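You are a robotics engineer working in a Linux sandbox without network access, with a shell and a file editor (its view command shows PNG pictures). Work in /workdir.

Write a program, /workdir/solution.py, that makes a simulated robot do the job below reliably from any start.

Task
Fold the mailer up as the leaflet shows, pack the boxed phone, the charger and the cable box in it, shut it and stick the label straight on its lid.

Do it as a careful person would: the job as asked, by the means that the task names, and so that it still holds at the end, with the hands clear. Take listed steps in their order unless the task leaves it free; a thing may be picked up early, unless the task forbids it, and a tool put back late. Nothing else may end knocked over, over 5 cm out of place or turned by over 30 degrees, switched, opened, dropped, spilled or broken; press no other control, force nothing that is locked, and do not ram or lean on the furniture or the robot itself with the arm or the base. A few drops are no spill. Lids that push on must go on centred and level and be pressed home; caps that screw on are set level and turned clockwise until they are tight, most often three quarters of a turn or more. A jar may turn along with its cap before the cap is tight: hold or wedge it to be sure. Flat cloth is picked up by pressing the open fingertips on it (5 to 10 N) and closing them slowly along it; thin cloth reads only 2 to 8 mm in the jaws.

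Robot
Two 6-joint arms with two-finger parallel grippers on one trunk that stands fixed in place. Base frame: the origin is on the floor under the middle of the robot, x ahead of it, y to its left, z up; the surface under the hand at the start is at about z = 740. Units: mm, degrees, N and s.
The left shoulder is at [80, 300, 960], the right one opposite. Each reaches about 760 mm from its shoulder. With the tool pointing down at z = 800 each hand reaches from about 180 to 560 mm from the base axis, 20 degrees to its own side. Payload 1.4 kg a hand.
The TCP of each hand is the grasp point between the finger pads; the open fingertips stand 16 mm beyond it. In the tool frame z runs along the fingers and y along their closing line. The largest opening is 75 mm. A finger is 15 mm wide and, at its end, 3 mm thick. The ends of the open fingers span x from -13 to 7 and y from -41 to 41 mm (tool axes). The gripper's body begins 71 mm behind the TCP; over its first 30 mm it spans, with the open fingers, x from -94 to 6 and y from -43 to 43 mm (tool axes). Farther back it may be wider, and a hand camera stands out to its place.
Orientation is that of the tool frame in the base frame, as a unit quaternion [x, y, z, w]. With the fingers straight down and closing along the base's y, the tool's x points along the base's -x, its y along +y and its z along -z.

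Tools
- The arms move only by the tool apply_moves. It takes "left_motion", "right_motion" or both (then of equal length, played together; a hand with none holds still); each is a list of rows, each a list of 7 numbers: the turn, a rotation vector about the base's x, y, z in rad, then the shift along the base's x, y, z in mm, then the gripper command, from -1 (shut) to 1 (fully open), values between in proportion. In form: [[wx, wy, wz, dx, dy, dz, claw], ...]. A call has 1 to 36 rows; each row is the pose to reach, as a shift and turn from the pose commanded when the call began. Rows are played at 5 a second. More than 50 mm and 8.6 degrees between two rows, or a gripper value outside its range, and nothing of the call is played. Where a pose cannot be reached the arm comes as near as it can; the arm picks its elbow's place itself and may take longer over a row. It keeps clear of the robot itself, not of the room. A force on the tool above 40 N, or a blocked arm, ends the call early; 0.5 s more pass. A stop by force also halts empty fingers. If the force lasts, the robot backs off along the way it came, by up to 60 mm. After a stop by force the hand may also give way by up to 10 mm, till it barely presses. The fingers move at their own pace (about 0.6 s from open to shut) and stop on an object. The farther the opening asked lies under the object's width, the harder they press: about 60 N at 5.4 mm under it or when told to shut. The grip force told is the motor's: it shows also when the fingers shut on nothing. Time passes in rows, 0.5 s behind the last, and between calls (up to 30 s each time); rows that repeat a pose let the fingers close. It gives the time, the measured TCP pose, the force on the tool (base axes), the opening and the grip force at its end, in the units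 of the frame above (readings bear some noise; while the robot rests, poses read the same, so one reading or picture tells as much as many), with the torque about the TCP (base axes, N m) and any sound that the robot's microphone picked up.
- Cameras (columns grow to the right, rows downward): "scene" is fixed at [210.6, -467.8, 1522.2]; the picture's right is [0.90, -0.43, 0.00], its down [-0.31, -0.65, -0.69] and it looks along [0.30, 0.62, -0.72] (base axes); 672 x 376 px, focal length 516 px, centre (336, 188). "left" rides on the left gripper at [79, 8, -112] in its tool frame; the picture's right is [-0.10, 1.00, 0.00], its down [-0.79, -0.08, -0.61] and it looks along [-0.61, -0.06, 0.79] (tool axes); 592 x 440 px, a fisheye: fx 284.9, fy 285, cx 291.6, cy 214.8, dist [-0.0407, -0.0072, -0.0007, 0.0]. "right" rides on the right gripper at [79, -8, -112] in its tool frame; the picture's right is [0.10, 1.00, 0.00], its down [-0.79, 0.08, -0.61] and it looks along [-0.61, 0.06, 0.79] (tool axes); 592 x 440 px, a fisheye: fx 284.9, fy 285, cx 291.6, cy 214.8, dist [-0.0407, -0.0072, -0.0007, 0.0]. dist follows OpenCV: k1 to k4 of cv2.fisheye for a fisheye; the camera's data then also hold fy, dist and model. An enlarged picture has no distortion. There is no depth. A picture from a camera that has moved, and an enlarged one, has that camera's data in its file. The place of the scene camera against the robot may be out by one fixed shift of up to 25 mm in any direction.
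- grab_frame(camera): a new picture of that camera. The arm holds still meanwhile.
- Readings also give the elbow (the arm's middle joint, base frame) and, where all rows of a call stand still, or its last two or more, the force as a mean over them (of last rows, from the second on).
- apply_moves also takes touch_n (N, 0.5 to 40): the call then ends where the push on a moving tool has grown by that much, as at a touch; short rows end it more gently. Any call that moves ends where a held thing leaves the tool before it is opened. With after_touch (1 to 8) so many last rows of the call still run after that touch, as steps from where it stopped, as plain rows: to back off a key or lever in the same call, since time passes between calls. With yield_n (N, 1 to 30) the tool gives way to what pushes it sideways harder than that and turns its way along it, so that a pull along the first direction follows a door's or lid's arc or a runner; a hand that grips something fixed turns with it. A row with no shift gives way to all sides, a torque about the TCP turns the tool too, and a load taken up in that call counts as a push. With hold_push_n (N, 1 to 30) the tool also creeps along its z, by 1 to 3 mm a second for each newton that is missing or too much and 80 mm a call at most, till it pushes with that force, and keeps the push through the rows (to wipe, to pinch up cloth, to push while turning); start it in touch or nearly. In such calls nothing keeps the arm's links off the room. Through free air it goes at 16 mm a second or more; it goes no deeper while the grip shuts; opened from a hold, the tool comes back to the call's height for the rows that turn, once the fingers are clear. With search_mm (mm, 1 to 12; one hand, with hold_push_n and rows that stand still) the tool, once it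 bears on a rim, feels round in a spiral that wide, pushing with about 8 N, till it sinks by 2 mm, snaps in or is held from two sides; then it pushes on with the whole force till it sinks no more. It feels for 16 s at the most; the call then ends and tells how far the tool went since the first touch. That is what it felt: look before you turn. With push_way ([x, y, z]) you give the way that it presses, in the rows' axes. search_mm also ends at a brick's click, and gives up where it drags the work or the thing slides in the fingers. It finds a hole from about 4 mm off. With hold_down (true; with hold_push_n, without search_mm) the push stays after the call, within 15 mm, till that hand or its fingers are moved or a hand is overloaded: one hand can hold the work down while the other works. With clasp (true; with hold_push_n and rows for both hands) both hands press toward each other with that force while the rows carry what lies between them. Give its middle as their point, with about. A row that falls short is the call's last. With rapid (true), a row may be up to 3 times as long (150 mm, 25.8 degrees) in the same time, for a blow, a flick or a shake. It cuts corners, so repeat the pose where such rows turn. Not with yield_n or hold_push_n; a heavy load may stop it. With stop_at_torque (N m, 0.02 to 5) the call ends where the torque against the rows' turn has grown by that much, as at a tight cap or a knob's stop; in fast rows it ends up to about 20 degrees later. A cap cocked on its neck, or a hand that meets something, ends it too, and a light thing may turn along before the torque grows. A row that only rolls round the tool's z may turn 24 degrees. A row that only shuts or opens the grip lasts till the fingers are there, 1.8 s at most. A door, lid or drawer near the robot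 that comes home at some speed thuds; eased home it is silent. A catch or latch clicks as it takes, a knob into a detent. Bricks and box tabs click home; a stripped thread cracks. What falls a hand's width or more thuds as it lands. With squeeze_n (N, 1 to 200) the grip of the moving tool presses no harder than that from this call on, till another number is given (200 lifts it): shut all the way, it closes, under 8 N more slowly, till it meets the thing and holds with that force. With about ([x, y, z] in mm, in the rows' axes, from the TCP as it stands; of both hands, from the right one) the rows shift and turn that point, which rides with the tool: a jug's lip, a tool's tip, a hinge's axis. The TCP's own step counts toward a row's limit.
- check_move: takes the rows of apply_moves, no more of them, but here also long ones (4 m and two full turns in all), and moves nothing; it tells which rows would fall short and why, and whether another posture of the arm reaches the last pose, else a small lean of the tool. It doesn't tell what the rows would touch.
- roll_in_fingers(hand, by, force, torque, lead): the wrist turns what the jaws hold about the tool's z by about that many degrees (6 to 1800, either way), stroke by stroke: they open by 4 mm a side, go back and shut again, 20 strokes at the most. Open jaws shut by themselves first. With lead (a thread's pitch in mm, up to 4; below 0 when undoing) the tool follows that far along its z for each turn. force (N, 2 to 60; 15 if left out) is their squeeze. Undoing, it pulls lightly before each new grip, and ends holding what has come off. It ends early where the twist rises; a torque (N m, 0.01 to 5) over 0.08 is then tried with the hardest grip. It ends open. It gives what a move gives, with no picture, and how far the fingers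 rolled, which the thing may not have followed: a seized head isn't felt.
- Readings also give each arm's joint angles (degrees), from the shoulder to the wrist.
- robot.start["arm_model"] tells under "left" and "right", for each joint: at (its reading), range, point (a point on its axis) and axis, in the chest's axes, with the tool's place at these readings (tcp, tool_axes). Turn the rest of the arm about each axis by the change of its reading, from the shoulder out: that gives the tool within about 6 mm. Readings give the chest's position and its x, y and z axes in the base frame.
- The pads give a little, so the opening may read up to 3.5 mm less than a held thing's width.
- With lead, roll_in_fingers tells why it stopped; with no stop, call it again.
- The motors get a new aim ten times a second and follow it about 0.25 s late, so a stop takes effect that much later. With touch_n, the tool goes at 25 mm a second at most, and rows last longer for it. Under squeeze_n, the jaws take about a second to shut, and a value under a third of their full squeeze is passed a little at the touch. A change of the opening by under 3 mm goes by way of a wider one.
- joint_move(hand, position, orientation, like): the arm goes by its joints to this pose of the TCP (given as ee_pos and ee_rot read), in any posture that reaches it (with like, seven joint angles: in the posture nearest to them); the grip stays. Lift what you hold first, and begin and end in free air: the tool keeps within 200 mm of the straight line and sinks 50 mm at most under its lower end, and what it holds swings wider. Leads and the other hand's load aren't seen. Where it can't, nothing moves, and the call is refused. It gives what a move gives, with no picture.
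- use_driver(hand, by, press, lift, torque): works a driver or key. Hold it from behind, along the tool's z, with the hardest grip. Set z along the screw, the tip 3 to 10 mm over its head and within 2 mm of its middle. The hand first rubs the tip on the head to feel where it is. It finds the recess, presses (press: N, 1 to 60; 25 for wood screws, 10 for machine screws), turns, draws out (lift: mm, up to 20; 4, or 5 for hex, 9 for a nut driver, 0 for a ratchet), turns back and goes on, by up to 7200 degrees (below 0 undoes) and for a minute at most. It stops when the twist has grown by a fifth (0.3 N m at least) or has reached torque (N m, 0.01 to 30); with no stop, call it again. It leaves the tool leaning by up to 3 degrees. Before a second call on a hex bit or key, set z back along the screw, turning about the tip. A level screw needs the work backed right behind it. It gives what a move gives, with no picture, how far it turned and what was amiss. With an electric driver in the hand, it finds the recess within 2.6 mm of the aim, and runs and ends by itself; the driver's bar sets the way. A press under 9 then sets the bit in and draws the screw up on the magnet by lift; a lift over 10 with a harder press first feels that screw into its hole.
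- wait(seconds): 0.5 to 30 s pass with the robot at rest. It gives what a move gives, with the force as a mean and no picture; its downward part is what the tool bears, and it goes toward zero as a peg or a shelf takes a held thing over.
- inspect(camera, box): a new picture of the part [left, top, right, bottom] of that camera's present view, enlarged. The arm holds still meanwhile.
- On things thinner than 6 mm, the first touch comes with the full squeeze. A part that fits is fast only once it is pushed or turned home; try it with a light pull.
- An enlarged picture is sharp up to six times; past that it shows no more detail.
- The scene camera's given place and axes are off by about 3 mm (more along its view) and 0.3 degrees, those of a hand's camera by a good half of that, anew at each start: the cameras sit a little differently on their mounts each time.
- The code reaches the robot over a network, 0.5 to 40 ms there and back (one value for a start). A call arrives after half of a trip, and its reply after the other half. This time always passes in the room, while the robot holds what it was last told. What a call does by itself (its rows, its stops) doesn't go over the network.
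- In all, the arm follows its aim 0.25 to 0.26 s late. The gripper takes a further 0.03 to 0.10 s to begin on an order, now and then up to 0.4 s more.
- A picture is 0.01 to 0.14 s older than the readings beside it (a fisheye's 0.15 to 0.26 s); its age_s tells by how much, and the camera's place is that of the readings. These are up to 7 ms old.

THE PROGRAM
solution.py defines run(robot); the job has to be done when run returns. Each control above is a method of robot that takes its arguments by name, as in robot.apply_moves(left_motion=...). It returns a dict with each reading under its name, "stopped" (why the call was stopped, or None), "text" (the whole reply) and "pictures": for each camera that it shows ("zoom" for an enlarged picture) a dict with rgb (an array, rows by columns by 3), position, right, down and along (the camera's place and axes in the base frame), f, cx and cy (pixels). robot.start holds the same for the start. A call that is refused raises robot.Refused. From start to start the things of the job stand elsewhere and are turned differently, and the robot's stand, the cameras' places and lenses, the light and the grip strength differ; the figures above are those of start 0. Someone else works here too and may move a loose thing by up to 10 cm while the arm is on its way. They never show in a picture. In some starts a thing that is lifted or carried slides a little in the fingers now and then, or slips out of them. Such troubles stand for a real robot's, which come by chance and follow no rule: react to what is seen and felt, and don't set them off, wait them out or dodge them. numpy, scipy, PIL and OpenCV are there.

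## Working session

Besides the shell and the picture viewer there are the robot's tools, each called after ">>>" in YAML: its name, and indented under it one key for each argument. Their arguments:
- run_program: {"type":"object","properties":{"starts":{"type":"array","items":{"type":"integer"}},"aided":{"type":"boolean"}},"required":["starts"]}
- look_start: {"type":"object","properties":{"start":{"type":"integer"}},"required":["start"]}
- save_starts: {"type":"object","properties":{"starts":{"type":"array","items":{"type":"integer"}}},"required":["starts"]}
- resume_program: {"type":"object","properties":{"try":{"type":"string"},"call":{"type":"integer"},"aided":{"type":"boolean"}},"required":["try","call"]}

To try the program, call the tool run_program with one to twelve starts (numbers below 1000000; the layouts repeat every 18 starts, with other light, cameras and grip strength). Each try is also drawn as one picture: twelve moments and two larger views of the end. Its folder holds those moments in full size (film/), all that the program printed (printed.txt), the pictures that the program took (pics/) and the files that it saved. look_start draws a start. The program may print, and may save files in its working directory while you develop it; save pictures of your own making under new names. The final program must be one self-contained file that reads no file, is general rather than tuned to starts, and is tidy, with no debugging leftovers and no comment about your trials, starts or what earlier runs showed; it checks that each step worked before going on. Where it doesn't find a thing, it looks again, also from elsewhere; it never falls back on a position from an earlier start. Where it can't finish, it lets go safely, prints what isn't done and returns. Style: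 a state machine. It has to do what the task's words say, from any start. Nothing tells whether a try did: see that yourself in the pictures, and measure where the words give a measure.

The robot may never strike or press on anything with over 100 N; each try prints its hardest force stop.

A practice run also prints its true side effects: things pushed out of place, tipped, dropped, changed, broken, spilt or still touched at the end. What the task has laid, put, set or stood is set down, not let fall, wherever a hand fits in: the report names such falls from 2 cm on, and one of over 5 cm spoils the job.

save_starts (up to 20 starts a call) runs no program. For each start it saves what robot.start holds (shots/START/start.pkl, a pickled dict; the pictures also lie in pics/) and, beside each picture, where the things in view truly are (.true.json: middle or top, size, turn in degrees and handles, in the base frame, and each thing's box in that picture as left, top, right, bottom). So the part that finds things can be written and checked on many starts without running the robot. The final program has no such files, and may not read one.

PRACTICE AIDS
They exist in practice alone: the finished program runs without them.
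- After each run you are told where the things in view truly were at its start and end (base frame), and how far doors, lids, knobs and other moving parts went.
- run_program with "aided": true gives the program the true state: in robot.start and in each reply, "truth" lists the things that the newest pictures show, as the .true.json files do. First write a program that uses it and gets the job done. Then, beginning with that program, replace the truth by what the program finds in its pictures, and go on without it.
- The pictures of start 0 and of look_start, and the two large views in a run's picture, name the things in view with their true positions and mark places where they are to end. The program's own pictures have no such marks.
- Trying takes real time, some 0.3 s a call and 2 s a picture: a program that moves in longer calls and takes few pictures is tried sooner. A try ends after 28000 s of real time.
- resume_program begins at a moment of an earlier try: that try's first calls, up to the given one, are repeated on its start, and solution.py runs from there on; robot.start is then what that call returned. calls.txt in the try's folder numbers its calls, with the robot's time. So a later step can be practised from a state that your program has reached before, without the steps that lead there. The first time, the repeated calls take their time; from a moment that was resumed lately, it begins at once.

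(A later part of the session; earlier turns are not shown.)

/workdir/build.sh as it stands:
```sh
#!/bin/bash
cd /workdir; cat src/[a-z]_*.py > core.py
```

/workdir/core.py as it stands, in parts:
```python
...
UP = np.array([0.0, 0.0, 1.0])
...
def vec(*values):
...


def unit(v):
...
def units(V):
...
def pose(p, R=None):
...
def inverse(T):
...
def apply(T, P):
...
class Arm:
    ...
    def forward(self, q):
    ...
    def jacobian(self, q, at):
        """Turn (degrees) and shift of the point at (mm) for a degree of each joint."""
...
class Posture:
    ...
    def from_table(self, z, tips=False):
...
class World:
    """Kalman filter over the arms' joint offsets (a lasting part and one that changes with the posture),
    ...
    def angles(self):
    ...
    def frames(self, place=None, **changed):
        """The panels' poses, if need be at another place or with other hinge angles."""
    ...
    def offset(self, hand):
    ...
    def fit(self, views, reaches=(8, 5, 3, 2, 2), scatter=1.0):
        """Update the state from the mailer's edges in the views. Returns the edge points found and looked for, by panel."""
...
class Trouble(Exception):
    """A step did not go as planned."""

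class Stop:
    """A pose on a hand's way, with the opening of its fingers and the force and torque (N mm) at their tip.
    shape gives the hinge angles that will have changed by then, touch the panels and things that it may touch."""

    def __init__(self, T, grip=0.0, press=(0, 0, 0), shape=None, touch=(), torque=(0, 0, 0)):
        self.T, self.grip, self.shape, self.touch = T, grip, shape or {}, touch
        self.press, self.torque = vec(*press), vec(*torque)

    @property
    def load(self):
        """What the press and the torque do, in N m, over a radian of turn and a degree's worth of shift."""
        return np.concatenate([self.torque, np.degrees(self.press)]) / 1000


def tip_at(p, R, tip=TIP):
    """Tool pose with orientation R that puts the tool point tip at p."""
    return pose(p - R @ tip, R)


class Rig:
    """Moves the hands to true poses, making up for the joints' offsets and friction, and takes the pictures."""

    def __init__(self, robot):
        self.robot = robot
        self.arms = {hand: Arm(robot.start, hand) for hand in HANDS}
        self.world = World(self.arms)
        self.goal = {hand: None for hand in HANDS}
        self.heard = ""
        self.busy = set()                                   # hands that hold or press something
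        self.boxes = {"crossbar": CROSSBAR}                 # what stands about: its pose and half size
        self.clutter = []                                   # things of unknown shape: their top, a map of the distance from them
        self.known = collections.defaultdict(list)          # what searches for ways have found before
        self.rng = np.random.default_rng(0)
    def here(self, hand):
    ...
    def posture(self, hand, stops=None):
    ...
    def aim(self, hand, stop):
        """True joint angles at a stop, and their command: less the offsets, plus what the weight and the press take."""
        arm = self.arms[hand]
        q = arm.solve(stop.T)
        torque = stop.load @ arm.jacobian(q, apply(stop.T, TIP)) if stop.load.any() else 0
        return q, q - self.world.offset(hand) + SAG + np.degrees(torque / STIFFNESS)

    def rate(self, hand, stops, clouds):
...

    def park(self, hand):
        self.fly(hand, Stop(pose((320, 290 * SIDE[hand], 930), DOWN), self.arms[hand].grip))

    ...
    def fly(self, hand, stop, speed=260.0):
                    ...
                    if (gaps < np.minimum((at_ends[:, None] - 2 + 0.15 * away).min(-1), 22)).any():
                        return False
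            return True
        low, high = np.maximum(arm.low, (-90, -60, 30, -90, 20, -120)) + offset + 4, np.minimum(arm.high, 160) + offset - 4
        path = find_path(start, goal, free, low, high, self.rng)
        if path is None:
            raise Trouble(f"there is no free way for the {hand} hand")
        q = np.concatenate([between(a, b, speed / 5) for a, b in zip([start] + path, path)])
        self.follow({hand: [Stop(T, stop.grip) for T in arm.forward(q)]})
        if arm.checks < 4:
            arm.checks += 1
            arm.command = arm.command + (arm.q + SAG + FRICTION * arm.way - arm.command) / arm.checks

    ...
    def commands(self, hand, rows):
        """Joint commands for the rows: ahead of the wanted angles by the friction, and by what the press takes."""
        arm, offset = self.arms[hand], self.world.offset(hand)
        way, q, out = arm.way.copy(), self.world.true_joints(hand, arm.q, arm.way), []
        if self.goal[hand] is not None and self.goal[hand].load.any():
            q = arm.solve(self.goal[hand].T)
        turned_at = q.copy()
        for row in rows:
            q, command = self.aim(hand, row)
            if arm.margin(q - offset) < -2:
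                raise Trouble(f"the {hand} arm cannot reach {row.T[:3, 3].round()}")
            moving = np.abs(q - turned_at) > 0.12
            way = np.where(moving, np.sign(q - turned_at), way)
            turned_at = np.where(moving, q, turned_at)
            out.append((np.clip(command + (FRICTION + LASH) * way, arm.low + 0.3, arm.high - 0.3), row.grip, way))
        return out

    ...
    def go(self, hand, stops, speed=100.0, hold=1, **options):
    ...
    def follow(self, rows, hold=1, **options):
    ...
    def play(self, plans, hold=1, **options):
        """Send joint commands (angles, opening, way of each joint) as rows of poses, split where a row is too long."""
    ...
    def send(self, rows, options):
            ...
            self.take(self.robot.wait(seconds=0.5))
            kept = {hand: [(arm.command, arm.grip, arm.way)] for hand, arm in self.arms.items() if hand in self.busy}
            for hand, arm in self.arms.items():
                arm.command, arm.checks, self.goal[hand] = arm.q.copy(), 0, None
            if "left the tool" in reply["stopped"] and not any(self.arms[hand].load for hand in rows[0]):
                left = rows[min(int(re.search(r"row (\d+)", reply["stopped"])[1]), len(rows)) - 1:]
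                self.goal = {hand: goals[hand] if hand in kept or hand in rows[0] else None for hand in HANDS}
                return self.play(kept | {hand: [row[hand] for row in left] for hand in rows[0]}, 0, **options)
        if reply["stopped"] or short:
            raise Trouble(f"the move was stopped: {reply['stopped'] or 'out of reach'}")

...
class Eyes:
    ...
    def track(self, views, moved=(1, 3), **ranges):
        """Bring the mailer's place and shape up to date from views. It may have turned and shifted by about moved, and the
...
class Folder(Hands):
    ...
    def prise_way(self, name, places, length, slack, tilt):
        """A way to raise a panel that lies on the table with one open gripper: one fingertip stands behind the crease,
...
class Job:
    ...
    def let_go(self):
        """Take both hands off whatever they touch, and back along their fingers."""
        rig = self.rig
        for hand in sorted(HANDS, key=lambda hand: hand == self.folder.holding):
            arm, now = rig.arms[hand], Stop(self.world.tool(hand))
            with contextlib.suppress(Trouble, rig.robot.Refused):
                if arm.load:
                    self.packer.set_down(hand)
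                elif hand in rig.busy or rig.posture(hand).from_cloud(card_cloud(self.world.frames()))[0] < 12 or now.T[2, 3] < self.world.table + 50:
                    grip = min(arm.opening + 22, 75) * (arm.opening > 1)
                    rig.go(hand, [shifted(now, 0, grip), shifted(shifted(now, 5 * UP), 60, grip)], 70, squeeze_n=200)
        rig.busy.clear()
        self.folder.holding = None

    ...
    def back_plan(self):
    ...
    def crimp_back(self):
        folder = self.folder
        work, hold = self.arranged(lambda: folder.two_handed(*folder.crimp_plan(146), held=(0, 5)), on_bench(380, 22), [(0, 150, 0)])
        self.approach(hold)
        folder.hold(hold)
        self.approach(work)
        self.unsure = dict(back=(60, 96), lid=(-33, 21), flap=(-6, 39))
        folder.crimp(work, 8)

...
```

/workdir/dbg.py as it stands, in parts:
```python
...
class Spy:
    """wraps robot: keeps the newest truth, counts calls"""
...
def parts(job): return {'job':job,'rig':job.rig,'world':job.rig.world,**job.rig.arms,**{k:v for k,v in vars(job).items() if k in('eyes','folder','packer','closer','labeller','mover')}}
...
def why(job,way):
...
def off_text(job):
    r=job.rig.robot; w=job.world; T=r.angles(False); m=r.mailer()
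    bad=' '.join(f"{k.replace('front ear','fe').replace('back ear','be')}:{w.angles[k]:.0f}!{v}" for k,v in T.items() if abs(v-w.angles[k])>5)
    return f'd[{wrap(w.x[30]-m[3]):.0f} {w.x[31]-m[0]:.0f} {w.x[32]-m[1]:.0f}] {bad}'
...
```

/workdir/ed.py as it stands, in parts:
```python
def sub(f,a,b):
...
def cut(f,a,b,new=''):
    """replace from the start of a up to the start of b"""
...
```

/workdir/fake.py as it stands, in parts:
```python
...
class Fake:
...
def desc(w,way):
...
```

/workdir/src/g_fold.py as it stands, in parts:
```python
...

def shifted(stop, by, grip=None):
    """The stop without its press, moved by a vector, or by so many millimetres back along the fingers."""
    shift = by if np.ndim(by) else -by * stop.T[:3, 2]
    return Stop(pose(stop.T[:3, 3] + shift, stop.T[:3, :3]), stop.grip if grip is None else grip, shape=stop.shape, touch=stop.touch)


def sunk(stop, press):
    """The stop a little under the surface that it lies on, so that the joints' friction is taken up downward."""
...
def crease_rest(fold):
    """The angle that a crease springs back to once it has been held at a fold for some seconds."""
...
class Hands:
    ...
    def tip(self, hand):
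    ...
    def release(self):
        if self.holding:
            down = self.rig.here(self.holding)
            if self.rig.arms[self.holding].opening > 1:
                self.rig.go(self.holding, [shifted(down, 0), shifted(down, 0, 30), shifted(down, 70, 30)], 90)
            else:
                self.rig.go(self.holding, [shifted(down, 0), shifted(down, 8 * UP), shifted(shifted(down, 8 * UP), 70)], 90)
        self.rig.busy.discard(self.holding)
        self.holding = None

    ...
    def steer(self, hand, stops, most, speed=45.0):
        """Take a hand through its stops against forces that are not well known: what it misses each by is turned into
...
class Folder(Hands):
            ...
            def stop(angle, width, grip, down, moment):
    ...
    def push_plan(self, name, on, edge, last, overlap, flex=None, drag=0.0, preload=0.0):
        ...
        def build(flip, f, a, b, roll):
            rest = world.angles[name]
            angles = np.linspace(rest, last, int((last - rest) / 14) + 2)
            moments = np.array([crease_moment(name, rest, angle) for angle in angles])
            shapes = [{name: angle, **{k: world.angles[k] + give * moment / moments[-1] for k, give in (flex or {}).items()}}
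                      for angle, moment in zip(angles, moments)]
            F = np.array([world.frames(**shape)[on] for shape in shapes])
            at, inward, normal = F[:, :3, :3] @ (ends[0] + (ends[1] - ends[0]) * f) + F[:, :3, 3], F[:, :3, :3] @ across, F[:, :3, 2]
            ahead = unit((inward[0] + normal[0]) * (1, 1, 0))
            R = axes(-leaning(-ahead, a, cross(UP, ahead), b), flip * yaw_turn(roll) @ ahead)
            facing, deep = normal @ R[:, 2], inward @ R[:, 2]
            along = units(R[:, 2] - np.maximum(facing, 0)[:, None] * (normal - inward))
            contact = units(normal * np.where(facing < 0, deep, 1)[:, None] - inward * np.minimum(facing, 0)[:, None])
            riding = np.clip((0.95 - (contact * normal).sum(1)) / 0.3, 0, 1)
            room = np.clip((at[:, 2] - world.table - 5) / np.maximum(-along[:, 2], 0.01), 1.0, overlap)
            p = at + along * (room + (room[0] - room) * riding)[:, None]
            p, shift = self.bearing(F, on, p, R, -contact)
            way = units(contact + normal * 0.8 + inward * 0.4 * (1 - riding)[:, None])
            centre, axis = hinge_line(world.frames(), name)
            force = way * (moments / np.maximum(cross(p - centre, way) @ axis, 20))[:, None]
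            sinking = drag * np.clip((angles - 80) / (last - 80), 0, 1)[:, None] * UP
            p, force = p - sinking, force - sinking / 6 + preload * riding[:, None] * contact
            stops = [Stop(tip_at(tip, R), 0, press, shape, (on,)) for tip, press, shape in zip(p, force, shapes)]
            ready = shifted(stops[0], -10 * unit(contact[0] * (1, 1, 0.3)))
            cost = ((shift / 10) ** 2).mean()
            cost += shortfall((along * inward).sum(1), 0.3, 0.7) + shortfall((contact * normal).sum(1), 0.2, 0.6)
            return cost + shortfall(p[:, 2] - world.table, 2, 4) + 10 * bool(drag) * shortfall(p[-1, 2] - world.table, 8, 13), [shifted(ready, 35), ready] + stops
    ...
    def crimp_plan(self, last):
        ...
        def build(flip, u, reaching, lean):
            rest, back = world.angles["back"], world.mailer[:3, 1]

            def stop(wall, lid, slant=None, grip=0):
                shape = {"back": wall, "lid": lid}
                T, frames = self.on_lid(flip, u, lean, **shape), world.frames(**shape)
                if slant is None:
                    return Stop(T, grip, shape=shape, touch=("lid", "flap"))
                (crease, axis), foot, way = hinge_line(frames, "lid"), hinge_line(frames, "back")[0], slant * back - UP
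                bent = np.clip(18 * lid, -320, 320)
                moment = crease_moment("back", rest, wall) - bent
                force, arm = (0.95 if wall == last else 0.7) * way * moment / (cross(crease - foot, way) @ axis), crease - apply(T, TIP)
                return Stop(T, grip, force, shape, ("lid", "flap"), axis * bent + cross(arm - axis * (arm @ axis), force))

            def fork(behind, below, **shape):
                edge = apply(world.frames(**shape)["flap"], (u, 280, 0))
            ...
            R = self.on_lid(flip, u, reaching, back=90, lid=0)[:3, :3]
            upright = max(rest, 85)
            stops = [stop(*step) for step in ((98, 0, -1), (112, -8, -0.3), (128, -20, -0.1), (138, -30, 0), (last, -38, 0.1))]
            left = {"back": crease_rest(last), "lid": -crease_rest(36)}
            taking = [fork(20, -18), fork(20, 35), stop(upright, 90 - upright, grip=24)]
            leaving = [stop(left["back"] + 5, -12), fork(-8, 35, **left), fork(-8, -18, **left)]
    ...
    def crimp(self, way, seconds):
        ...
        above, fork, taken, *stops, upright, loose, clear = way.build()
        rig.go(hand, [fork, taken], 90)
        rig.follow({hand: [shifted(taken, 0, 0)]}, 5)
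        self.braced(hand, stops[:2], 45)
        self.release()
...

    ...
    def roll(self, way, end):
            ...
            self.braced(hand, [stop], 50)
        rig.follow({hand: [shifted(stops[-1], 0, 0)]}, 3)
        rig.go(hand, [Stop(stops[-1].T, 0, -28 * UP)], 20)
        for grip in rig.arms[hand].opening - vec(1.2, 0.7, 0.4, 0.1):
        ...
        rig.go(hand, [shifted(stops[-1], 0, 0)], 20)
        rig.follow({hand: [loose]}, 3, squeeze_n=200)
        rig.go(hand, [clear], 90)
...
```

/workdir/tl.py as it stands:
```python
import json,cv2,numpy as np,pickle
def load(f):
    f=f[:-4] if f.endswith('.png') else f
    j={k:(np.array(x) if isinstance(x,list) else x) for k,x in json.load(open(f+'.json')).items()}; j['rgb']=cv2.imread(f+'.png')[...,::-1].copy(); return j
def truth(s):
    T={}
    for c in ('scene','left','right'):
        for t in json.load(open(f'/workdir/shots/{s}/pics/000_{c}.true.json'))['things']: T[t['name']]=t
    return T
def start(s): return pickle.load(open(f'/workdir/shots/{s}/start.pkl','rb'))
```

```bash
cd /workdir; ./lg.sh 086_start14 128 146 'lid|flap|back' | cut -c1-150; echo; ./lg.sh 086_start4 26 62 'lid|flap|back' | cut -c1-150; grep -h STOPPED runs/086_start4/printed.txt
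```

```text
128 land R[-67 -87 -1] e[-3 -2 2 ] felt[0 0 -18] o73/0 back=63 407  -6 -89  0
129 prise R[-67 -90 -2] e[-2 -5 2] felt[0 1 -19] o63/10 back=63 404  -6 -89  0
130 prise R[-69 -87 7] e[-5 -5 -2] felt[0 -3 -24] o62/12 back=63 404  -6 -89  0
132 prise R[-68 -90 3] e[-4 -8 -2] felt[0 -2 -24] o62/13 back=63 404  -6 -89  0
133 prise R[-65 -86 8] e[-1 -3 3] felt[0 0 -1] o74/0 back=62 405  -7 -89  0
134 prise R[-62 -80 27] e[3 1 -2] felt[0 0 1] o74/0 back=62 405  -7 -89  0
track 137  172/192 d[1 -15 12]
138 land L[47 -86 7] e[-1 0 0] felt[0 0 0] o74/0 back=62 405  -7 -89  0
140 land L[48 -91 -2] e[0 -5 -1] felt[1 -1 -18] o73/0 back=62 405  -7 -89  0
141 prise L[48 -93 -2] e[0 -8 -1 ] felt[2 -1 -18] o61/9 back=62 403  -7 -89  0
142 prise L[50 -79 13] e[2 -4 -10] felt[1 0 -16] o56/5 back=62 403  -7 -89  0
144 prise L[49 -92 8] e[0 -11 -5] felt[0 -3 -18] o55/0 back=62 402  -6 -89  0
145 prise L[48 -94 16] e[-1 -13 2] felt[-1 2 -1] o73/0 back=62 402  -6 -89  0
146 prise L[41 -73 34] e[0 1 -2] felt[0 0 1] o74/0 back=62 404  -6 -89  0
===== look

27 land R[49 252 -2] e[0 0 1] felt[0 1 -18] o67/0 271  -47 -96  0
28 prise R[49 251 -2] e[0 -2 0] felt[0 1 -19] o60/7 272  -47 -96  0
29 prise R[50 248 5] e[1 -2 -4] felt[0 3 -20] o59/11 flap=18 272  -47 -96  0
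31 prise R[50 250 1] e[1 0 -4] felt[0 3 -22] o59/13 flap=8 272  -47 -96  0
32 prise R[49 255 5] e[0 5 1] felt[-1 0 -1] o66/0 flap=6 272  -47 -96  0
33 prise R[49 250 33 ] e[0 2 4] felt[0 0 -1] o66/0 flap=6 272  -47 -96  0
track 35  187/212 d[0 5 -3]
36 land R[49 251 2] e[1 -1 -3] felt[0 0 0] o66/0 flap=6 272  -47 -96  0
40 land R[48 252 -2] e[0 -1 1] felt[0 1 -18] o66/0 flap=6 272  -47 -96  0
41 prise R[48 252 -2] e[0 -1 1] felt[0 1 -19] o59/12 flap=6 275  -48 -96  0
43 prise R[47 242 22] e[0 0 0] felt[0 2 -3] o48/0 flap=25 270  -47 -96  0
44 let_go R[53 192 60] e[1 -8 -9] felt[0 1 0] o71/0 flap=25 266  -46 -97  0
===== look
track 47  477/499 d[1 3 -1]
===== raise_back
track 50  263/269 d[1 2 -1]
51 hold L[-103 10 21] e[2 5 1] felt[1 1 -1] flap=25 266  -46 -97  0
track 55  169/209 d[1 5 -5]
57 push R[32 284 3] e[0 0 0] felt[1 0 -1] flap=25 265  -46 -97  0
58 let_go R[62 289 52] e[-1 -1 -6] felt[0 1 1] flap=25 265  -46 -97  0
59 let_go L[-149 -7 46 ] e[-4 -2 -4] felt[1 0 0] flap=25 265  -45 -97  0
STOPPED 42 stopped in row 12 (right hand): the arm was blocked; the commanded pose is now the measured one
STOPPED 56 stopped in row 5 (right hand): the force on the tool passed its limit at 40 N (the readings are from after the stop); the commanded pose is now the measured one
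```

```bash
cd /workdir; ./lg.sh 086_start14 150 170 'lid|flap|back' | cut -c1-150; ls runs/086_start4/film runs/086_start4/pics | tr '\n' ' '; grep -E '^(42|43|56|57) ' runs/086_start4/calls.txt; grep -E '^(41|43|57) ' runs/086_start4/log.txt | cut -c1-200
```

```text
track 152  183/234 d[0 -12 10]
153 hold R[61 -27 21] e[0 3 2] felt[-1 0 -1] flap=28 back=62 404  -6 -89  0
track 157  137/212 d[1 -9 10]
158 crimp L[-41 76 166] e[8 13 13] felt[-1 -1 -3] o24/1 flap=29 lid=2 back=77 404  -6 -89  0
159 crimp L[-40 79 167] e[9 17 14] felt[-1 -2 -2] o2/51 R[58 -39 -3] e[-2 -5 -4] felt[2 1 -16] flap=13 lid=2 back=80 404  -6 -89  0
160 braced L[-44 -49 133] e[5 -61 -13] felt[-2 3 -11] o2/51 R[59 -37 -3] e[-1 -4 -4] felt[1 3 -17] flap=-38 lid=2 back=126 404  -6 -89  0
163 crimp L[-82 -83 75] e[-33 -63 -48] felt[-3 0 -11] o2/51 flap=-67 lid=20 back=140 421  32 -89  0
165 crimp L[-42 92 163] e[7 16 11] felt[-1 -2 -2] o2/51 flap=-54 lid=11 back=120 526  -6 -87  5
166 crimp L[-59 108 234] e[0 4 4] felt[0 -1 -1] o75/0 flap=-34 lid=9 back=83 518  -2 -80  0
===== look
track 169  388/523 d[1 -14 11] flap:36!-34 lid:-12!9
===== raise_front
runs/086_start4/film: 00_0s.png 01_6s.png 02_13s.png 03_25s.png 04_31s.png 05_43s.png 06_49s.png 07_62s.png 08_69s.png 09_78s.png 10_90s.png 11_94s.png  runs/086_start4/pics: 000_left.json 000_left.png 000_right.json 000_right.png 000_scene.json 000_scene.png 003_left.json 003_left.png 004_right.json 004_right.png 006_left.json 006_left.png 007_right.json 007_right.png 010_left.json 010_left.png 011_right.json 011_right.png 012_scene.json 012_scene.png 014_left.json 014_left.png 015_right.json 015_right.png 018_left.json 018_left.png 019_right.json 019_right.png 021_left.json 021_left.png 022_right.json 022_right.png 026_right.json 026_right.png 041_right.json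 041_right.png 056_left.json 056_left.png 057_zoom.json 057_zoom.png 061_left.json 061_left.png 067_right.json 067_right.png 42 65.4 s apply_moves
43 66.4 s wait
56 89.0 s apply_moves
57 90.0 s wait
41 t62 prise<lift R[48. 251.5 -1.7] e[-0.4 -1. 1.1] felt[0 1 -19] F22 o58.8/12 | flap=6 m[275, -48][-96, 0]
43 t66 prise<lift R[47.1 241.7 22.2] e[0. 0. 0.] felt[0 2 -3] F2 o48.1/0 | flap=25 m[270, -47][-96, 0]
57 t90 push<push_held R[32.1 283.6 2.7] e[0. 0. 0.] felt[1 0 -1] F10 | flap=25 m[265, -46][-97, 0]
```

View /workdir/runs/086_start4/film.png

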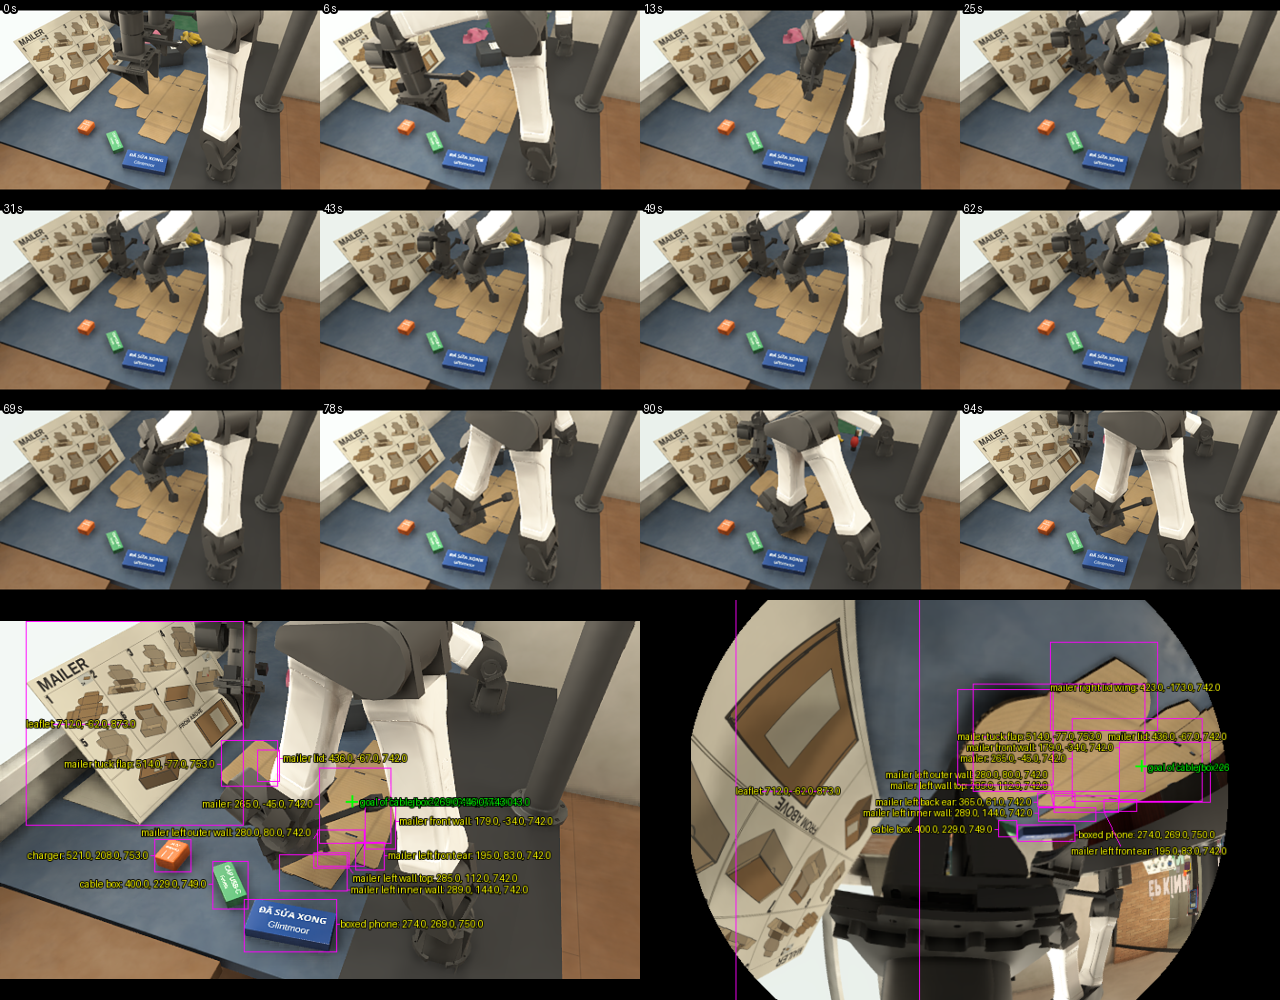

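```bash
cd /workdir; cat fake.py | head -60; cat t_job.py; ls ck | wc -l
```

```text
from dbg import *
import tl
class Fake:
    class Refused(Exception): pass
    def __init__(s,n): s.start=tl.start(n)
def fake_job(n,M=None):
    job=Job(Spy(Fake(n))); rig=job.rig; T=tl.truth(n); m=T['mailer']; rig.world.x[30:33]=[m['yaw'],*m['centre'][:2]]
    truth_boxes(rig,T)
    if M is not None: rig.world.x[30:33]=M
    def send(rows,options):
        rig.rows=getattr(rig,'rows',0)+len(rows)+2.5
        for h,(c,g,way) in rows[-1].items():
            a=rig.arms[h]; a.command,a.grip,a.way,a.opening=c,g,way,g; a.q=c-SAG-FRICTION*way; a.reading=a.forward(a.q)
    rig.send=send
    return job
def desc(w,way):
    M=inverse(w.mailer); out=[]
    for T in way.posture.T[[1,-1]]:
        L=M@T; b=-L[:3,2]; out.append(f'tip{apply(L,TIP)} az{heading(b):.0f} tilt{np.degrees(np.arccos(b[2])):.0f} x{L[:3,0]}')
    return f'{way.hand} {way.cost:.1f} '+' -> '.join(out)
"""kinematic run of the whole state machine on layouts: python t_job.py 0,1,2 [last state]"""
from fake import *
import sys,traceback
ROOMS=pickle.load(open('rooms.pkl','rb'))
def sim_job(n):
    job=fake_job(n); rig=job.rig; w=job.world; e=job.eyes; flat=card_cloud(w.frames())
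    e.table_edges=(flat[:,0].min()+8,max(rig.boxes[g][0][1,3] for g in GOODS)+50)
    if n in ROOMS: _,boxes,rig.clutter,e.table_edges=ROOMS[n]; rig.boxes['leaflet']=boxes['leaflet']
    else: rig.boxes['leaflet']=pose(vec(flat[:,0].max()+35,0,740),turn([0,-50,0]))@pose((190,0,-30)),vec(190,210,30)
    job.done.add('survey'); e.track=lambda *a,**k:None; rig.view=rig.close_up=lambda *a,**k:None; rig.settle=lambda *a,**k:0; rig.take=lambda r:None
    rig.robot.r.wait=lambda **k:{'text':'','stopped':None}; e.find_good=e.find_label=lambda *a,**k:True
    def send(rows,options):
        rig.rows=getattr(rig,'rows',0)+len(rows)+2.5
        for h,(c,g,way) in rows[-1].items():
            a=rig.arms[h]; a.command,a.grip,a.way,a.opening,a.squeeze=c,g,way,max(g,3*(h in rig.busy or 0)),10
            a.q=(a.solve(rig.goal[h].T)-w.offset(h)+LASH*way) if rig.goal[h] else c-SAG-FRICTION*way; a.reading=a.forward(a.q)
        rig.heard='click'
    rig.send=send
    for h in sorted(HANDS,key=lambda h:SIDE[h]*w.tool(h)[1,3]): rig.park(h)
    return job
def one(n):
    sys.stdout=open('/dev/null','w')
    job=sim_job(n); w=job.world; out=[f'{n}:{w.place.astype(int)}']; real=job.step; slide=job.mover.slide; T0=time.process_time()
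    def sl(route):
        slide(route); m=job.mover; P=card_cloud(w.frames()); P=P[P[:,2]<770]
        out.append(f'>{np.array([wrap(w.place[0]),*w.place[1:]]).astype(int)}'+''.join(f'!{g[:3]}' for g in GOODS if g not in job.done and any(box_distance(apply(inverse(job.rig.boxes[g][0]),card_cloud(w.frames(place=tuple(p)))),0,job.rig.boxes[g][1]).min()<1 for p in route[:14])))
    job.mover.slide=sl
    def step(*s):
        t=time.process_time(); job.now=s; getattr(job,s[0])(*s[1:]); s[0]=='look' or out.append(''.join(s)+f'({time.process_time()-t:.0f})')
        if len(sys.argv)>2 and s[0]==sys.argv[2]: raise KeyboardInterrupt
    job.step=step
    try: job.run()
    except KeyboardInterrupt: pass
    except Exception as x: out.append(f'FAIL {job.now} '+(str(x) if isinstance(x,Trouble) else traceback.format_exc()[-600:]))
    return ' '.join(' '.join(out).split()).replace('[ ','[')+f' cpu{time.process_time()-T0:.0f}'
if __name__=='__main__':
    from multiprocessing import Pool
    for o in Pool(2).imap(one,eval(sys.argv[1])): print(o,flush=True)
134
```

```bash
cd /workdir; export OMP_NUM_THREADS=1; cat > ckl.py <<'E'
"""load a checkpoint offline: job=load('086_start4',48)"""
from fake import *
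import re as _re
def path(run,n):
    d=glob.glob(f'/workdir/runs/{run}*')[0]; t=float([l for l in open(d+'/calls.txt') if l.startswith(f'{n} ')][0].split()[1]); s=int(d.split('start')[1])
    fs=[f for f in glob.glob('/workdir/ck/*.pkl') if abs(float(os.path.basename(f).split('_')[0])-t)<0.11]
    import tl; m=tl.truth(s%18)['label']['centre']
    fs=[f for f in fs if pickle.load(open(f,'rb'))[1]==n]
    if len(fs)>1: fs.sort(key=lambda f:np.linalg.norm(pickle.load(open(f,'rb'))[0]['rig']['boxes'].get('label',(np.eye(4),))[0][:2,3]-m[:2]))
    return fs[0],s
def load(run,n):
    f,s=path(run,n); st,n,truth,start=pickle.load(open(f,'rb'))
    fk=Fake(s%18); fk.start=start; spy=Spy(fk,n,start); spy.truth=truth; job=Job(spy)
    for name,o in parts(job).items(): vars(o).update(st.get(name,{}))
    return job
E
cat > t1.py <<'E'
from ckl import *
for run,n in (('086_start4',21),('086_start8',21),('086_start10',21)):
    job=load(run,n); w=job.world; rig=job.rig
    if run!='086_start4': w.x[30:33]=load(run,{'086_start8':61,'086_start10':57}[run]).world.place
    w.x[World.HINGE['flap']]=6
    way=job.folder.prise_way("flap", [(-50, 50)], 51.7, 5, 48); a=rig.arms[way.hand]
    print(run,way.hand,round(way.cost,1),[ (int(gap(a.forward(rig.aim(way.hand,s)[1]),s.T)[0]),int(gap(a.forward(rig.aim(way.hand,s)[1]),s.T)[1])) for s in way.stops], way.posture.q[-1].round(), (rig.aim(way.hand,way.stops[-1])[1]-way.posture.q[-1]).round())
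job=load('086_start4',48); c,work,hold=job.back_plan(); print(c,desc(job.world,work)); print(work.posture.q[:4].round()); why(job,work)
print([apply(inverse(job.world.mailer),apply(s.T,TIP)).round() for s in work.stops[:4]], work.posture.from_table(740,True)[:4].round(1))
E
python t1.py; grep -h -c blocked runs/0[4-8]*/printed.txt | tr '\n' ' '
```

```text
086_start4 right 0.1 [(5, 4), (63, 6), (80, 5), (87, 10), (107, 16), (129, 21), (145, 25)] [ 36.  43. 115. -17. 115. -59.] [ 0.  7.  4. 14. -9.  8.]
086_start8 left 0.0 [(7, 1), (54, 0), (71, 0), (70, 4), (80, 9), (93, 13), (103, 16)] [ 27.  47. 102.   7. 130. -35.] [  0.   7.   3.   3. -12.   5.]
086_start10 right 0.0 [(15, 2), (55, 1), (71, 1), (70, 3), (81, 8), (95, 13), (105, 16)] [ 35.  48. 101.   6. 129. -37.] [  1.   6.   4.   2. -13.   6.]
6.5636456902938445 right 1.8 tip[ 34.3 290.7   2.1] az13 tilt31 x[ 0.9  0.1 -0.5] -> tip[ 34.4 -69.4 150.9] az13 tilt31 x[ 0.9  0.1 -0.5]
[[ 13.  68.  43.  65.  59. -78.]
 [ 15.  71.  45.  59.  59. -76.]
 [ 15.  67.  52.  56.  59. -75.]
 [ 16.  54.  60.  60.  59. -74.]]
    right 1.8 tip[ 34. 291. 2.] az13 tilt31 x[ 0.9 0.1 -0.5] -> tip[ 34. -69. 151.] az13 tilt31 x[ 0.9 0.1 -0.5]
    margin [19. 21. 28. 27. 26. 26. 27. 29. 32. 36. 43. 40.] worst q [ 13.  68.  43.  66.  59. -74.] table 17.0 {}
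    card lid:67 lid:56 lid:46 lid:37 lid:31 lid:27 lid:26 lid:25 lid:24 lid:24 lid:24 lid:24
[array([ 52., 295.,  32.]), array([ 34., 291.,   2.]), array([ 34., 281.,   2.]), array([ 33., 256.,  76.])] [28.8 -1.2 -0.7 72.4]
0 0 0 0 0 0 0 0 0 0 0 0 0 0 0 0 0 0 0 0 0 0 0 0 0 0 0 0 0 0 0 0 0 0 0 0 0 0 0 0 0 0 0 0 0 0 0 0 0 0 0 0 0 0 0 0 0 0 0 0 0 2 0 0 0 0 0 2 0 
```

```bash
cd /workdir; export OMP_NUM_THREADS=1; cat tt.py; cat > e1.py <<'E'
from ed import *
sub('e','''        torque = stop.load @ arm.jacobian(q, apply(stop.T, TIP)) if stop.load.any() else 0
        return q, q - self.world.offset(hand) + SAG + np.degrees(torque / STIFFNESS)
''','''        lead = 0
        if stop.load.any():
            J = arm.jacobian(q, apply(stop.T, TIP))
            lead = np.degrees(stop.load @ J / STIFFNESS)
            lead *= self.MOST_LEAD / max(np.linalg.norm(J[3:] @ lead), self.MOST_LEAD)
        return q, q - self.world.offset(hand) + SAG + lead
''')
sub('e','''and takes the pictures."""

    def __init__''','''and takes the pictures."""

    MOST_LEAD = 112.0                                       # of a command over the fingertip; with more, the arm counts as blocked

    def __init__''')
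sub('e','''        self.follow({hand: [Stop(T, stop.grip) for T in arm.forward(q)]})
''','''        poses = arm.forward(q)
        kept = min(np.sum(np.maximum.accumulate(np.linalg.norm(poses[:, :3, 3] - ends.T[0, :3, 3], axis=1)) < 70), len(q) - 1)
        self.follow({hand: [Stop(T, arm.grip if k < kept else stop.grip) for k, T in enumerate(poses)]}, 1 + 2 * (len(q) - kept < 3))
''')
sub('g','''            way = units(contact + normal * 0.8''','''            way = units(contact + normal * 0.8''')
sub('g','''            stops = [Stop(tip_at(tip, R), 0, press, shape, (on,)) for tip, press, shape in zip(p, force, shapes)]
            ready = shifted(stops[0], -10 * unit(contact[0] * (1, 1, 0.3)))
''','''            lowest = world.table + 2 + np.abs(R[2, :2]) @ (6, 2)
            stops = [Stop(tip_at(np.maximum(tip, (-np.inf, -np.inf, lowest)), R), 0, press, shape, (on,)) for tip, press, shape in zip(p, force, shapes)]
            ready = shifted(stops[0], -10 * unit(contact[0] * (1, 1, 0)))
''')
sub('g','''            if self.rig.arms[self.holding].opening > 1:
                self.rig.go(self.holding, [shifted(down, 0), shifted(down, 0, 30), shifted(down, 70, 30)], 90)
            else:
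                self.rig.go(self.holding, [shifted(down, 0), shifted(down, 8 * UP), shifted(shifted(down, 8 * UP), 70)], 90)
''','''            off = shifted(down, 0, 30) if self.rig.arms[self.holding].opening > 1 else shifted(down, 8 * UP)
            self.rig.go(self.holding, [shifted(down, 0), off], 90, 0)
            self.rig.withdraw(self.holding, 70)
''')
sub('e','''    def park(self, hand):''','''    def withdraw(self, hand, length):
        """Take a hand back along its fingers, as far of this length as it gets."""
        for share in (1, 0.6, 0.3):
            with contextlib.suppress(OutOfReach):
                return self.go(hand, [shifted(self.here(hand), share * length)], 90)

    def park(self, hand):''')
sub('e','''class Stop:''','''class OutOfReach(Trouble):
    """An arm does not get to a pose."""


class Stop:''')
sub('e','raise Trouble(f"the {hand} arm cannot reach','raise OutOfReach(f"the {hand} arm cannot reach')
sub('e','''        if reply["stopped"] or short:
            raise Trouble(f"the move was stopped: {reply['stopped'] or 'out of reach'}")''','''            raise Trouble(f"the move was {reply['stopped']}")
        if short:
            raise OutOfReach("the move fell short")''')
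s='''def shifted(stop, by, grip=None):
    """The stop without its press, moved by a vector, or by so many millimetres back along the fingers."""
    shift = by if np.ndim(by) else -by * stop.T[:3, 2]
    return Stop(pose(stop.T[:3, 3] + shift, stop.T[:3, :3]), stop.grip if grip is None else grip, shape=stop.shape, touch=stop.touch)


'''
sub('g',s,''); sub('e','def tip_at(',s+'def tip_at(')
sub('z','''                    rig.go(hand, [shifted(now, 0, grip), shifted(shifted(now, 5 * UP), 60, grip)], 70, squeeze_n=200)
''','''                    rig.play({hand: [(arm.q + SAG, grip, np.zeros(6))]}, 3, squeeze_n=200)
                    rig.goal[hand] = None
                    rig.withdraw(hand, 60)
''')
# crimp
sub('g','''stop(upright, 90 - upright, grip=24)]''','''stop(upright, 90 - upright, grip=46)]''')
sub('g','''"lid": -crease_rest(36)}''','''"lid": -crease_rest(36), "flap": 9}''')
sub('g','''        rig.go(hand, [fork, taken], 90)
        rig.follow({hand: [shifted(taken, 0, 0)]}, 5)
''','''        rig.go(hand, [fork], 90)
        self.steer(hand, [taken], 6, 70)
        self.steer(hand, [shifted(taken, 0, 16)], 6)
        rig.follow({hand: [Stop(taken.T, 0, rig.here(hand).press)]}, 4)
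        if self.tip(hand)[2] > apply(self.world.frames(**taken.shape)["flap"], PANELS["flap"]["hinge"])[2] - 8:
            raise Trouble("the fingers do not reach the lid")
''')
sub('z','flap=(-6, 39))','flap=(-42, 39))')
# roll
cut('g','''        rig.follow({hand: [shifted(stops[-1], 0, 0)]}, 3)
        rig.go(hand, [Stop(stops[-1].T, 0, -28 * UP)], 20)''','''        rig.follow({hand: [loose]}, 3, squeeze_n=200)''','''        self.lock(hand, stops[-1])
''')
E
python e1.py; tail -22 src/g_fold.py; cat ed.py
```

```text
"""replay recorded tracks: python tt.py RUN_startN call [draw]"""
from fake import *
import sys
def load(run,n):
    rec=pickle.load(open(f'runs/{run}/tr_{n:04d}.pkl','rb')); f=Fake(0); f.start={**f.start,'arm_model':rec['model']}
    job=Job(Spy(f)); w=job.world; w.x,w.P,w.tip_marks=rec['x'].copy(),rec['P'].copy(),rec['marks']
    return job,[unpack_view(d) for d in rec['views']],rec
def off(w,rec):
    m=rec['m']; return f'd[{wrap(w.x[30]-m[3]):.0f} {w.x[31]-m[0]:.0f} {w.x[32]-m[1]:.0f}] '+' '.join(f"{k}:{w.angles[k]:.0f}!{v}" for k,v in rec['true'].items() if abs(v-w.angles[k])>5)
def picture(w,views,scale=1):
    ims=[draw(w.pic(v),w.frames(),scale) for v in views]; h=max(i.shape[0] for i in ims)
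    cv2.imwrite('tmp.png',np.hstack([np.pad(i,((0,h-i.shape[0]),(0,0),(0,0))) for i in ims]))
if __name__=='__main__':
    job,views,rec=load(sys.argv[1],int(sys.argv[2])); w=job.world; fit=w.fit
    def f(*a,**k):
        r=fit(*a,**k); print(r[0].sum(),r[1].sum(),off(w,rec)); picture(w,views); return r
    w.fit=f; print(short(rec['true']),rec['m'],rec['ranges'],rec['moved'])
    try: job.eyes.track(views,rec['moved'],**rec['ranges'])
    except Trouble as e: print(e)
            F, tip = self.world.frames()["front"], vec(-s * u, -88, 0)
            L = tip_at(tip, axes((s * np.tan(np.radians(lean)), 1, 0), flip * UP))
            round_it = Stop(F @ L, 30, touch=("front",))
            shut = Stop(self.world.frames(**shape)["front"] @ L, 0, -10 * UP, shape, ("front",))
            return ((lean - 20) / 25) ** 2 + ((u - 40) / 25) ** 2, [shifted(round_it, 60), round_it, shut, self.tilted(shut, end, 14), shut]
        return build, [(20, 70), (0, 45)]

    def roll(self, way, end):
        rig, hand, holder = self.rig, way.hand, self.holding
        above, *stops, loose, clear = way.build()
        held = rig.here(holder)
        rig.go(holder, [self.tilted(held, end, angle) for angle in (0, 14)], 60)
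        rig.go(hand, stops[:2], 80)
        rig.go(holder, [self.tilted(held, end, 0), held], 50)
        rig.heard = ""
        for stop in stops[2:-1]:
            self.braced(hand, [stop], 50)
        self.lock(hand, stops[-1])
        rig.follow({hand: [loose]}, 3, squeeze_n=200)
        rig.go(hand, [clear], 90)
        for name in loose.shape:
            self.world.expect(name, 90, 4)
def sub(f,a,b):
    f=f if '/' in f or f.endswith('.py') else [x for x in __import__('glob').glob('/workdir/src/*.py') if x.split('/')[-1].startswith(f+'_')][0]
    s=open(f).read(); assert s.count(a)==1,(f,s.count(a),a); open(f,'w').write(s.replace(a,b))
def cut(f,a,b,new=''):
    """replace from the start of a up to the start of b"""
    f=f if '/' in f or f.endswith('.py') else [x for x in __import__('glob').glob('/workdir/src/*.py') if x.split('/')[-1].startswith(f+'_')][0]
    s=open(f).read(); i=s.index(a); j=s.index(b,i+1) if b else len(s); open(f,'w').write(s[:i]+new+s[j:])
```

```bash
cd /workdir; export OMP_NUM_THREADS=1; cat >> src/g_fold.py <<'E'

    def lock(self, hand, stop):
        """Pinch a rolled side and drag its inner wall down till the tabs click. The pinch has to be so light
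        that the outer finger slides."""
        rig = self.rig
        rig.follow({hand: [shifted(stop, 0, 0)]}, 4)
        width = rig.arms[hand].opening
        for grip in width - vec(1.3, 0.7, 2.0, 1.3):
            rig.follow({hand: [shifted(stop, 0, opening) for opening in (width + 4, width + 4, grip)]}, 3)
            rig.go(hand, [Stop(stop.T, grip, -28 * UP)], 20, 3)
            rig.go(hand, [shifted(stop, 0, grip)], 20)
            if "click" in rig.heard:
                return
E
./build.sh; cat > te.py <<'E'
"""replay all recorded tracks (with ranges, or all) of runs: python te.py 086 [all]"""
from tt import *
import traceback
def one(f):
    run,n=f.split('/')[1],int(f[-8:-4]); job,views,rec=load(run,n); w=job.world; t=time.process_time()
    if not rec['ranges'] and len(sys.argv)<3: return
    res=[]; fit=w.fit
    def g(*a,**k): r=fit(*a,**k); res.append(r); return r
    w.fit=g; ok=''
    try: job.eyes.track(views,rec['moved'],**rec['ranges'])
    except Trouble: ok='FAILED'
    bad=' '.join(f"{k.replace('front ear','fe').replace('back ear','be')}:{w.angles[k]:.0f}!{v}" for k,v in rec['true'].items() if abs(v-w.angles[k])>6 and (k in rec['ranges'] or ok))
    share=res[-1][0].sum()/res[-1][1].sum()
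    return (f'{run[:3]}_{run[9:]}:{n} {ok}{share:.2f} {bad}' if bad or ok else ''),time.process_time()-t,share
if __name__=='__main__':
    from multiprocessing import Pool
    out=[o for o in Pool(2).map(one,sorted(f for r in sys.argv[1].split(',') for f in glob.glob(f'runs/{r}*/tr_*.pkl'))) if o]
    print('\n'.join(o[0] for o in out if o[0])); print(len(out),'tracks, cpu',np.mean([o[1] for o in out]).round(1),'share',np.mean([o[2] for o in out]).round(3))
E
python te.py 086
```

```text
086_1:106 0.74 flap:39!28
086_1:186 FAILED0.07 wingL:0!-14 lid:1!27 flap:25!3 back:62!85
086_10:141 0.71 flap:27!7
086_10:260 0.73 topR:26!46 innerR:87!65
086_10:296 0.70 topR:37!46 innerR:78!65
086_14:169 0.74 flap:36!-34 lid:-12!9
086_8:60 0.98 flap:36!26
086_8:255 0.71 innerL:90!99 topL:96!80
086_8:309 0.73 feR:57!85
086_8:323 0.70 feR:61!90
086_8:361 0.61 topR:96!78 innerR:91!101
35 tracks, cpu 0.2 share 0.777
```

```bash
cd /workdir; export OMP_NUM_THREADS=1; for a in "086_start10 141" "086_start8 60" "086_start8 309"; do python tt.py $a; cp tmp.png "tmp_${a##* }.png"; done; python -c "
import cv2,numpy as np
cv2.imwrite('tmp.png',np.vstack([cv2.imread(f'tmp_{n}.png')[:440,:1264] for n in (141,60,309)]))"
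```

```text
front=17 beR=-13 beL=-13 back=85 lid=-15 flap=7 [390, 8, 741, -87, 0] {'back': (60, 96), 'lid': (-33, 21), 'flap': (-6, 39)} [ 3. 10.]
414 581 d[-1 -1 -6] back earR:-0!-13 back earL:-0!-13 flap:27!7
flap=26 [339, 60, 742, -53, 0] {'flap': (0, 39)} [ 3. 10.]
605 615 d[-0 -2 -0] flap:36!26
feR=85 front=86 feL=90 innerL=99 topL=80 outerL=90 beR=83 beL=90 back=84 lid=-16 flap=11 [377, 35, 742, -93, 0] {'front earR': (0, 105)} (1, 3)
374 509 d[1 -4 1] front earR:57!85 innerL:93!99 topL:94!80
```

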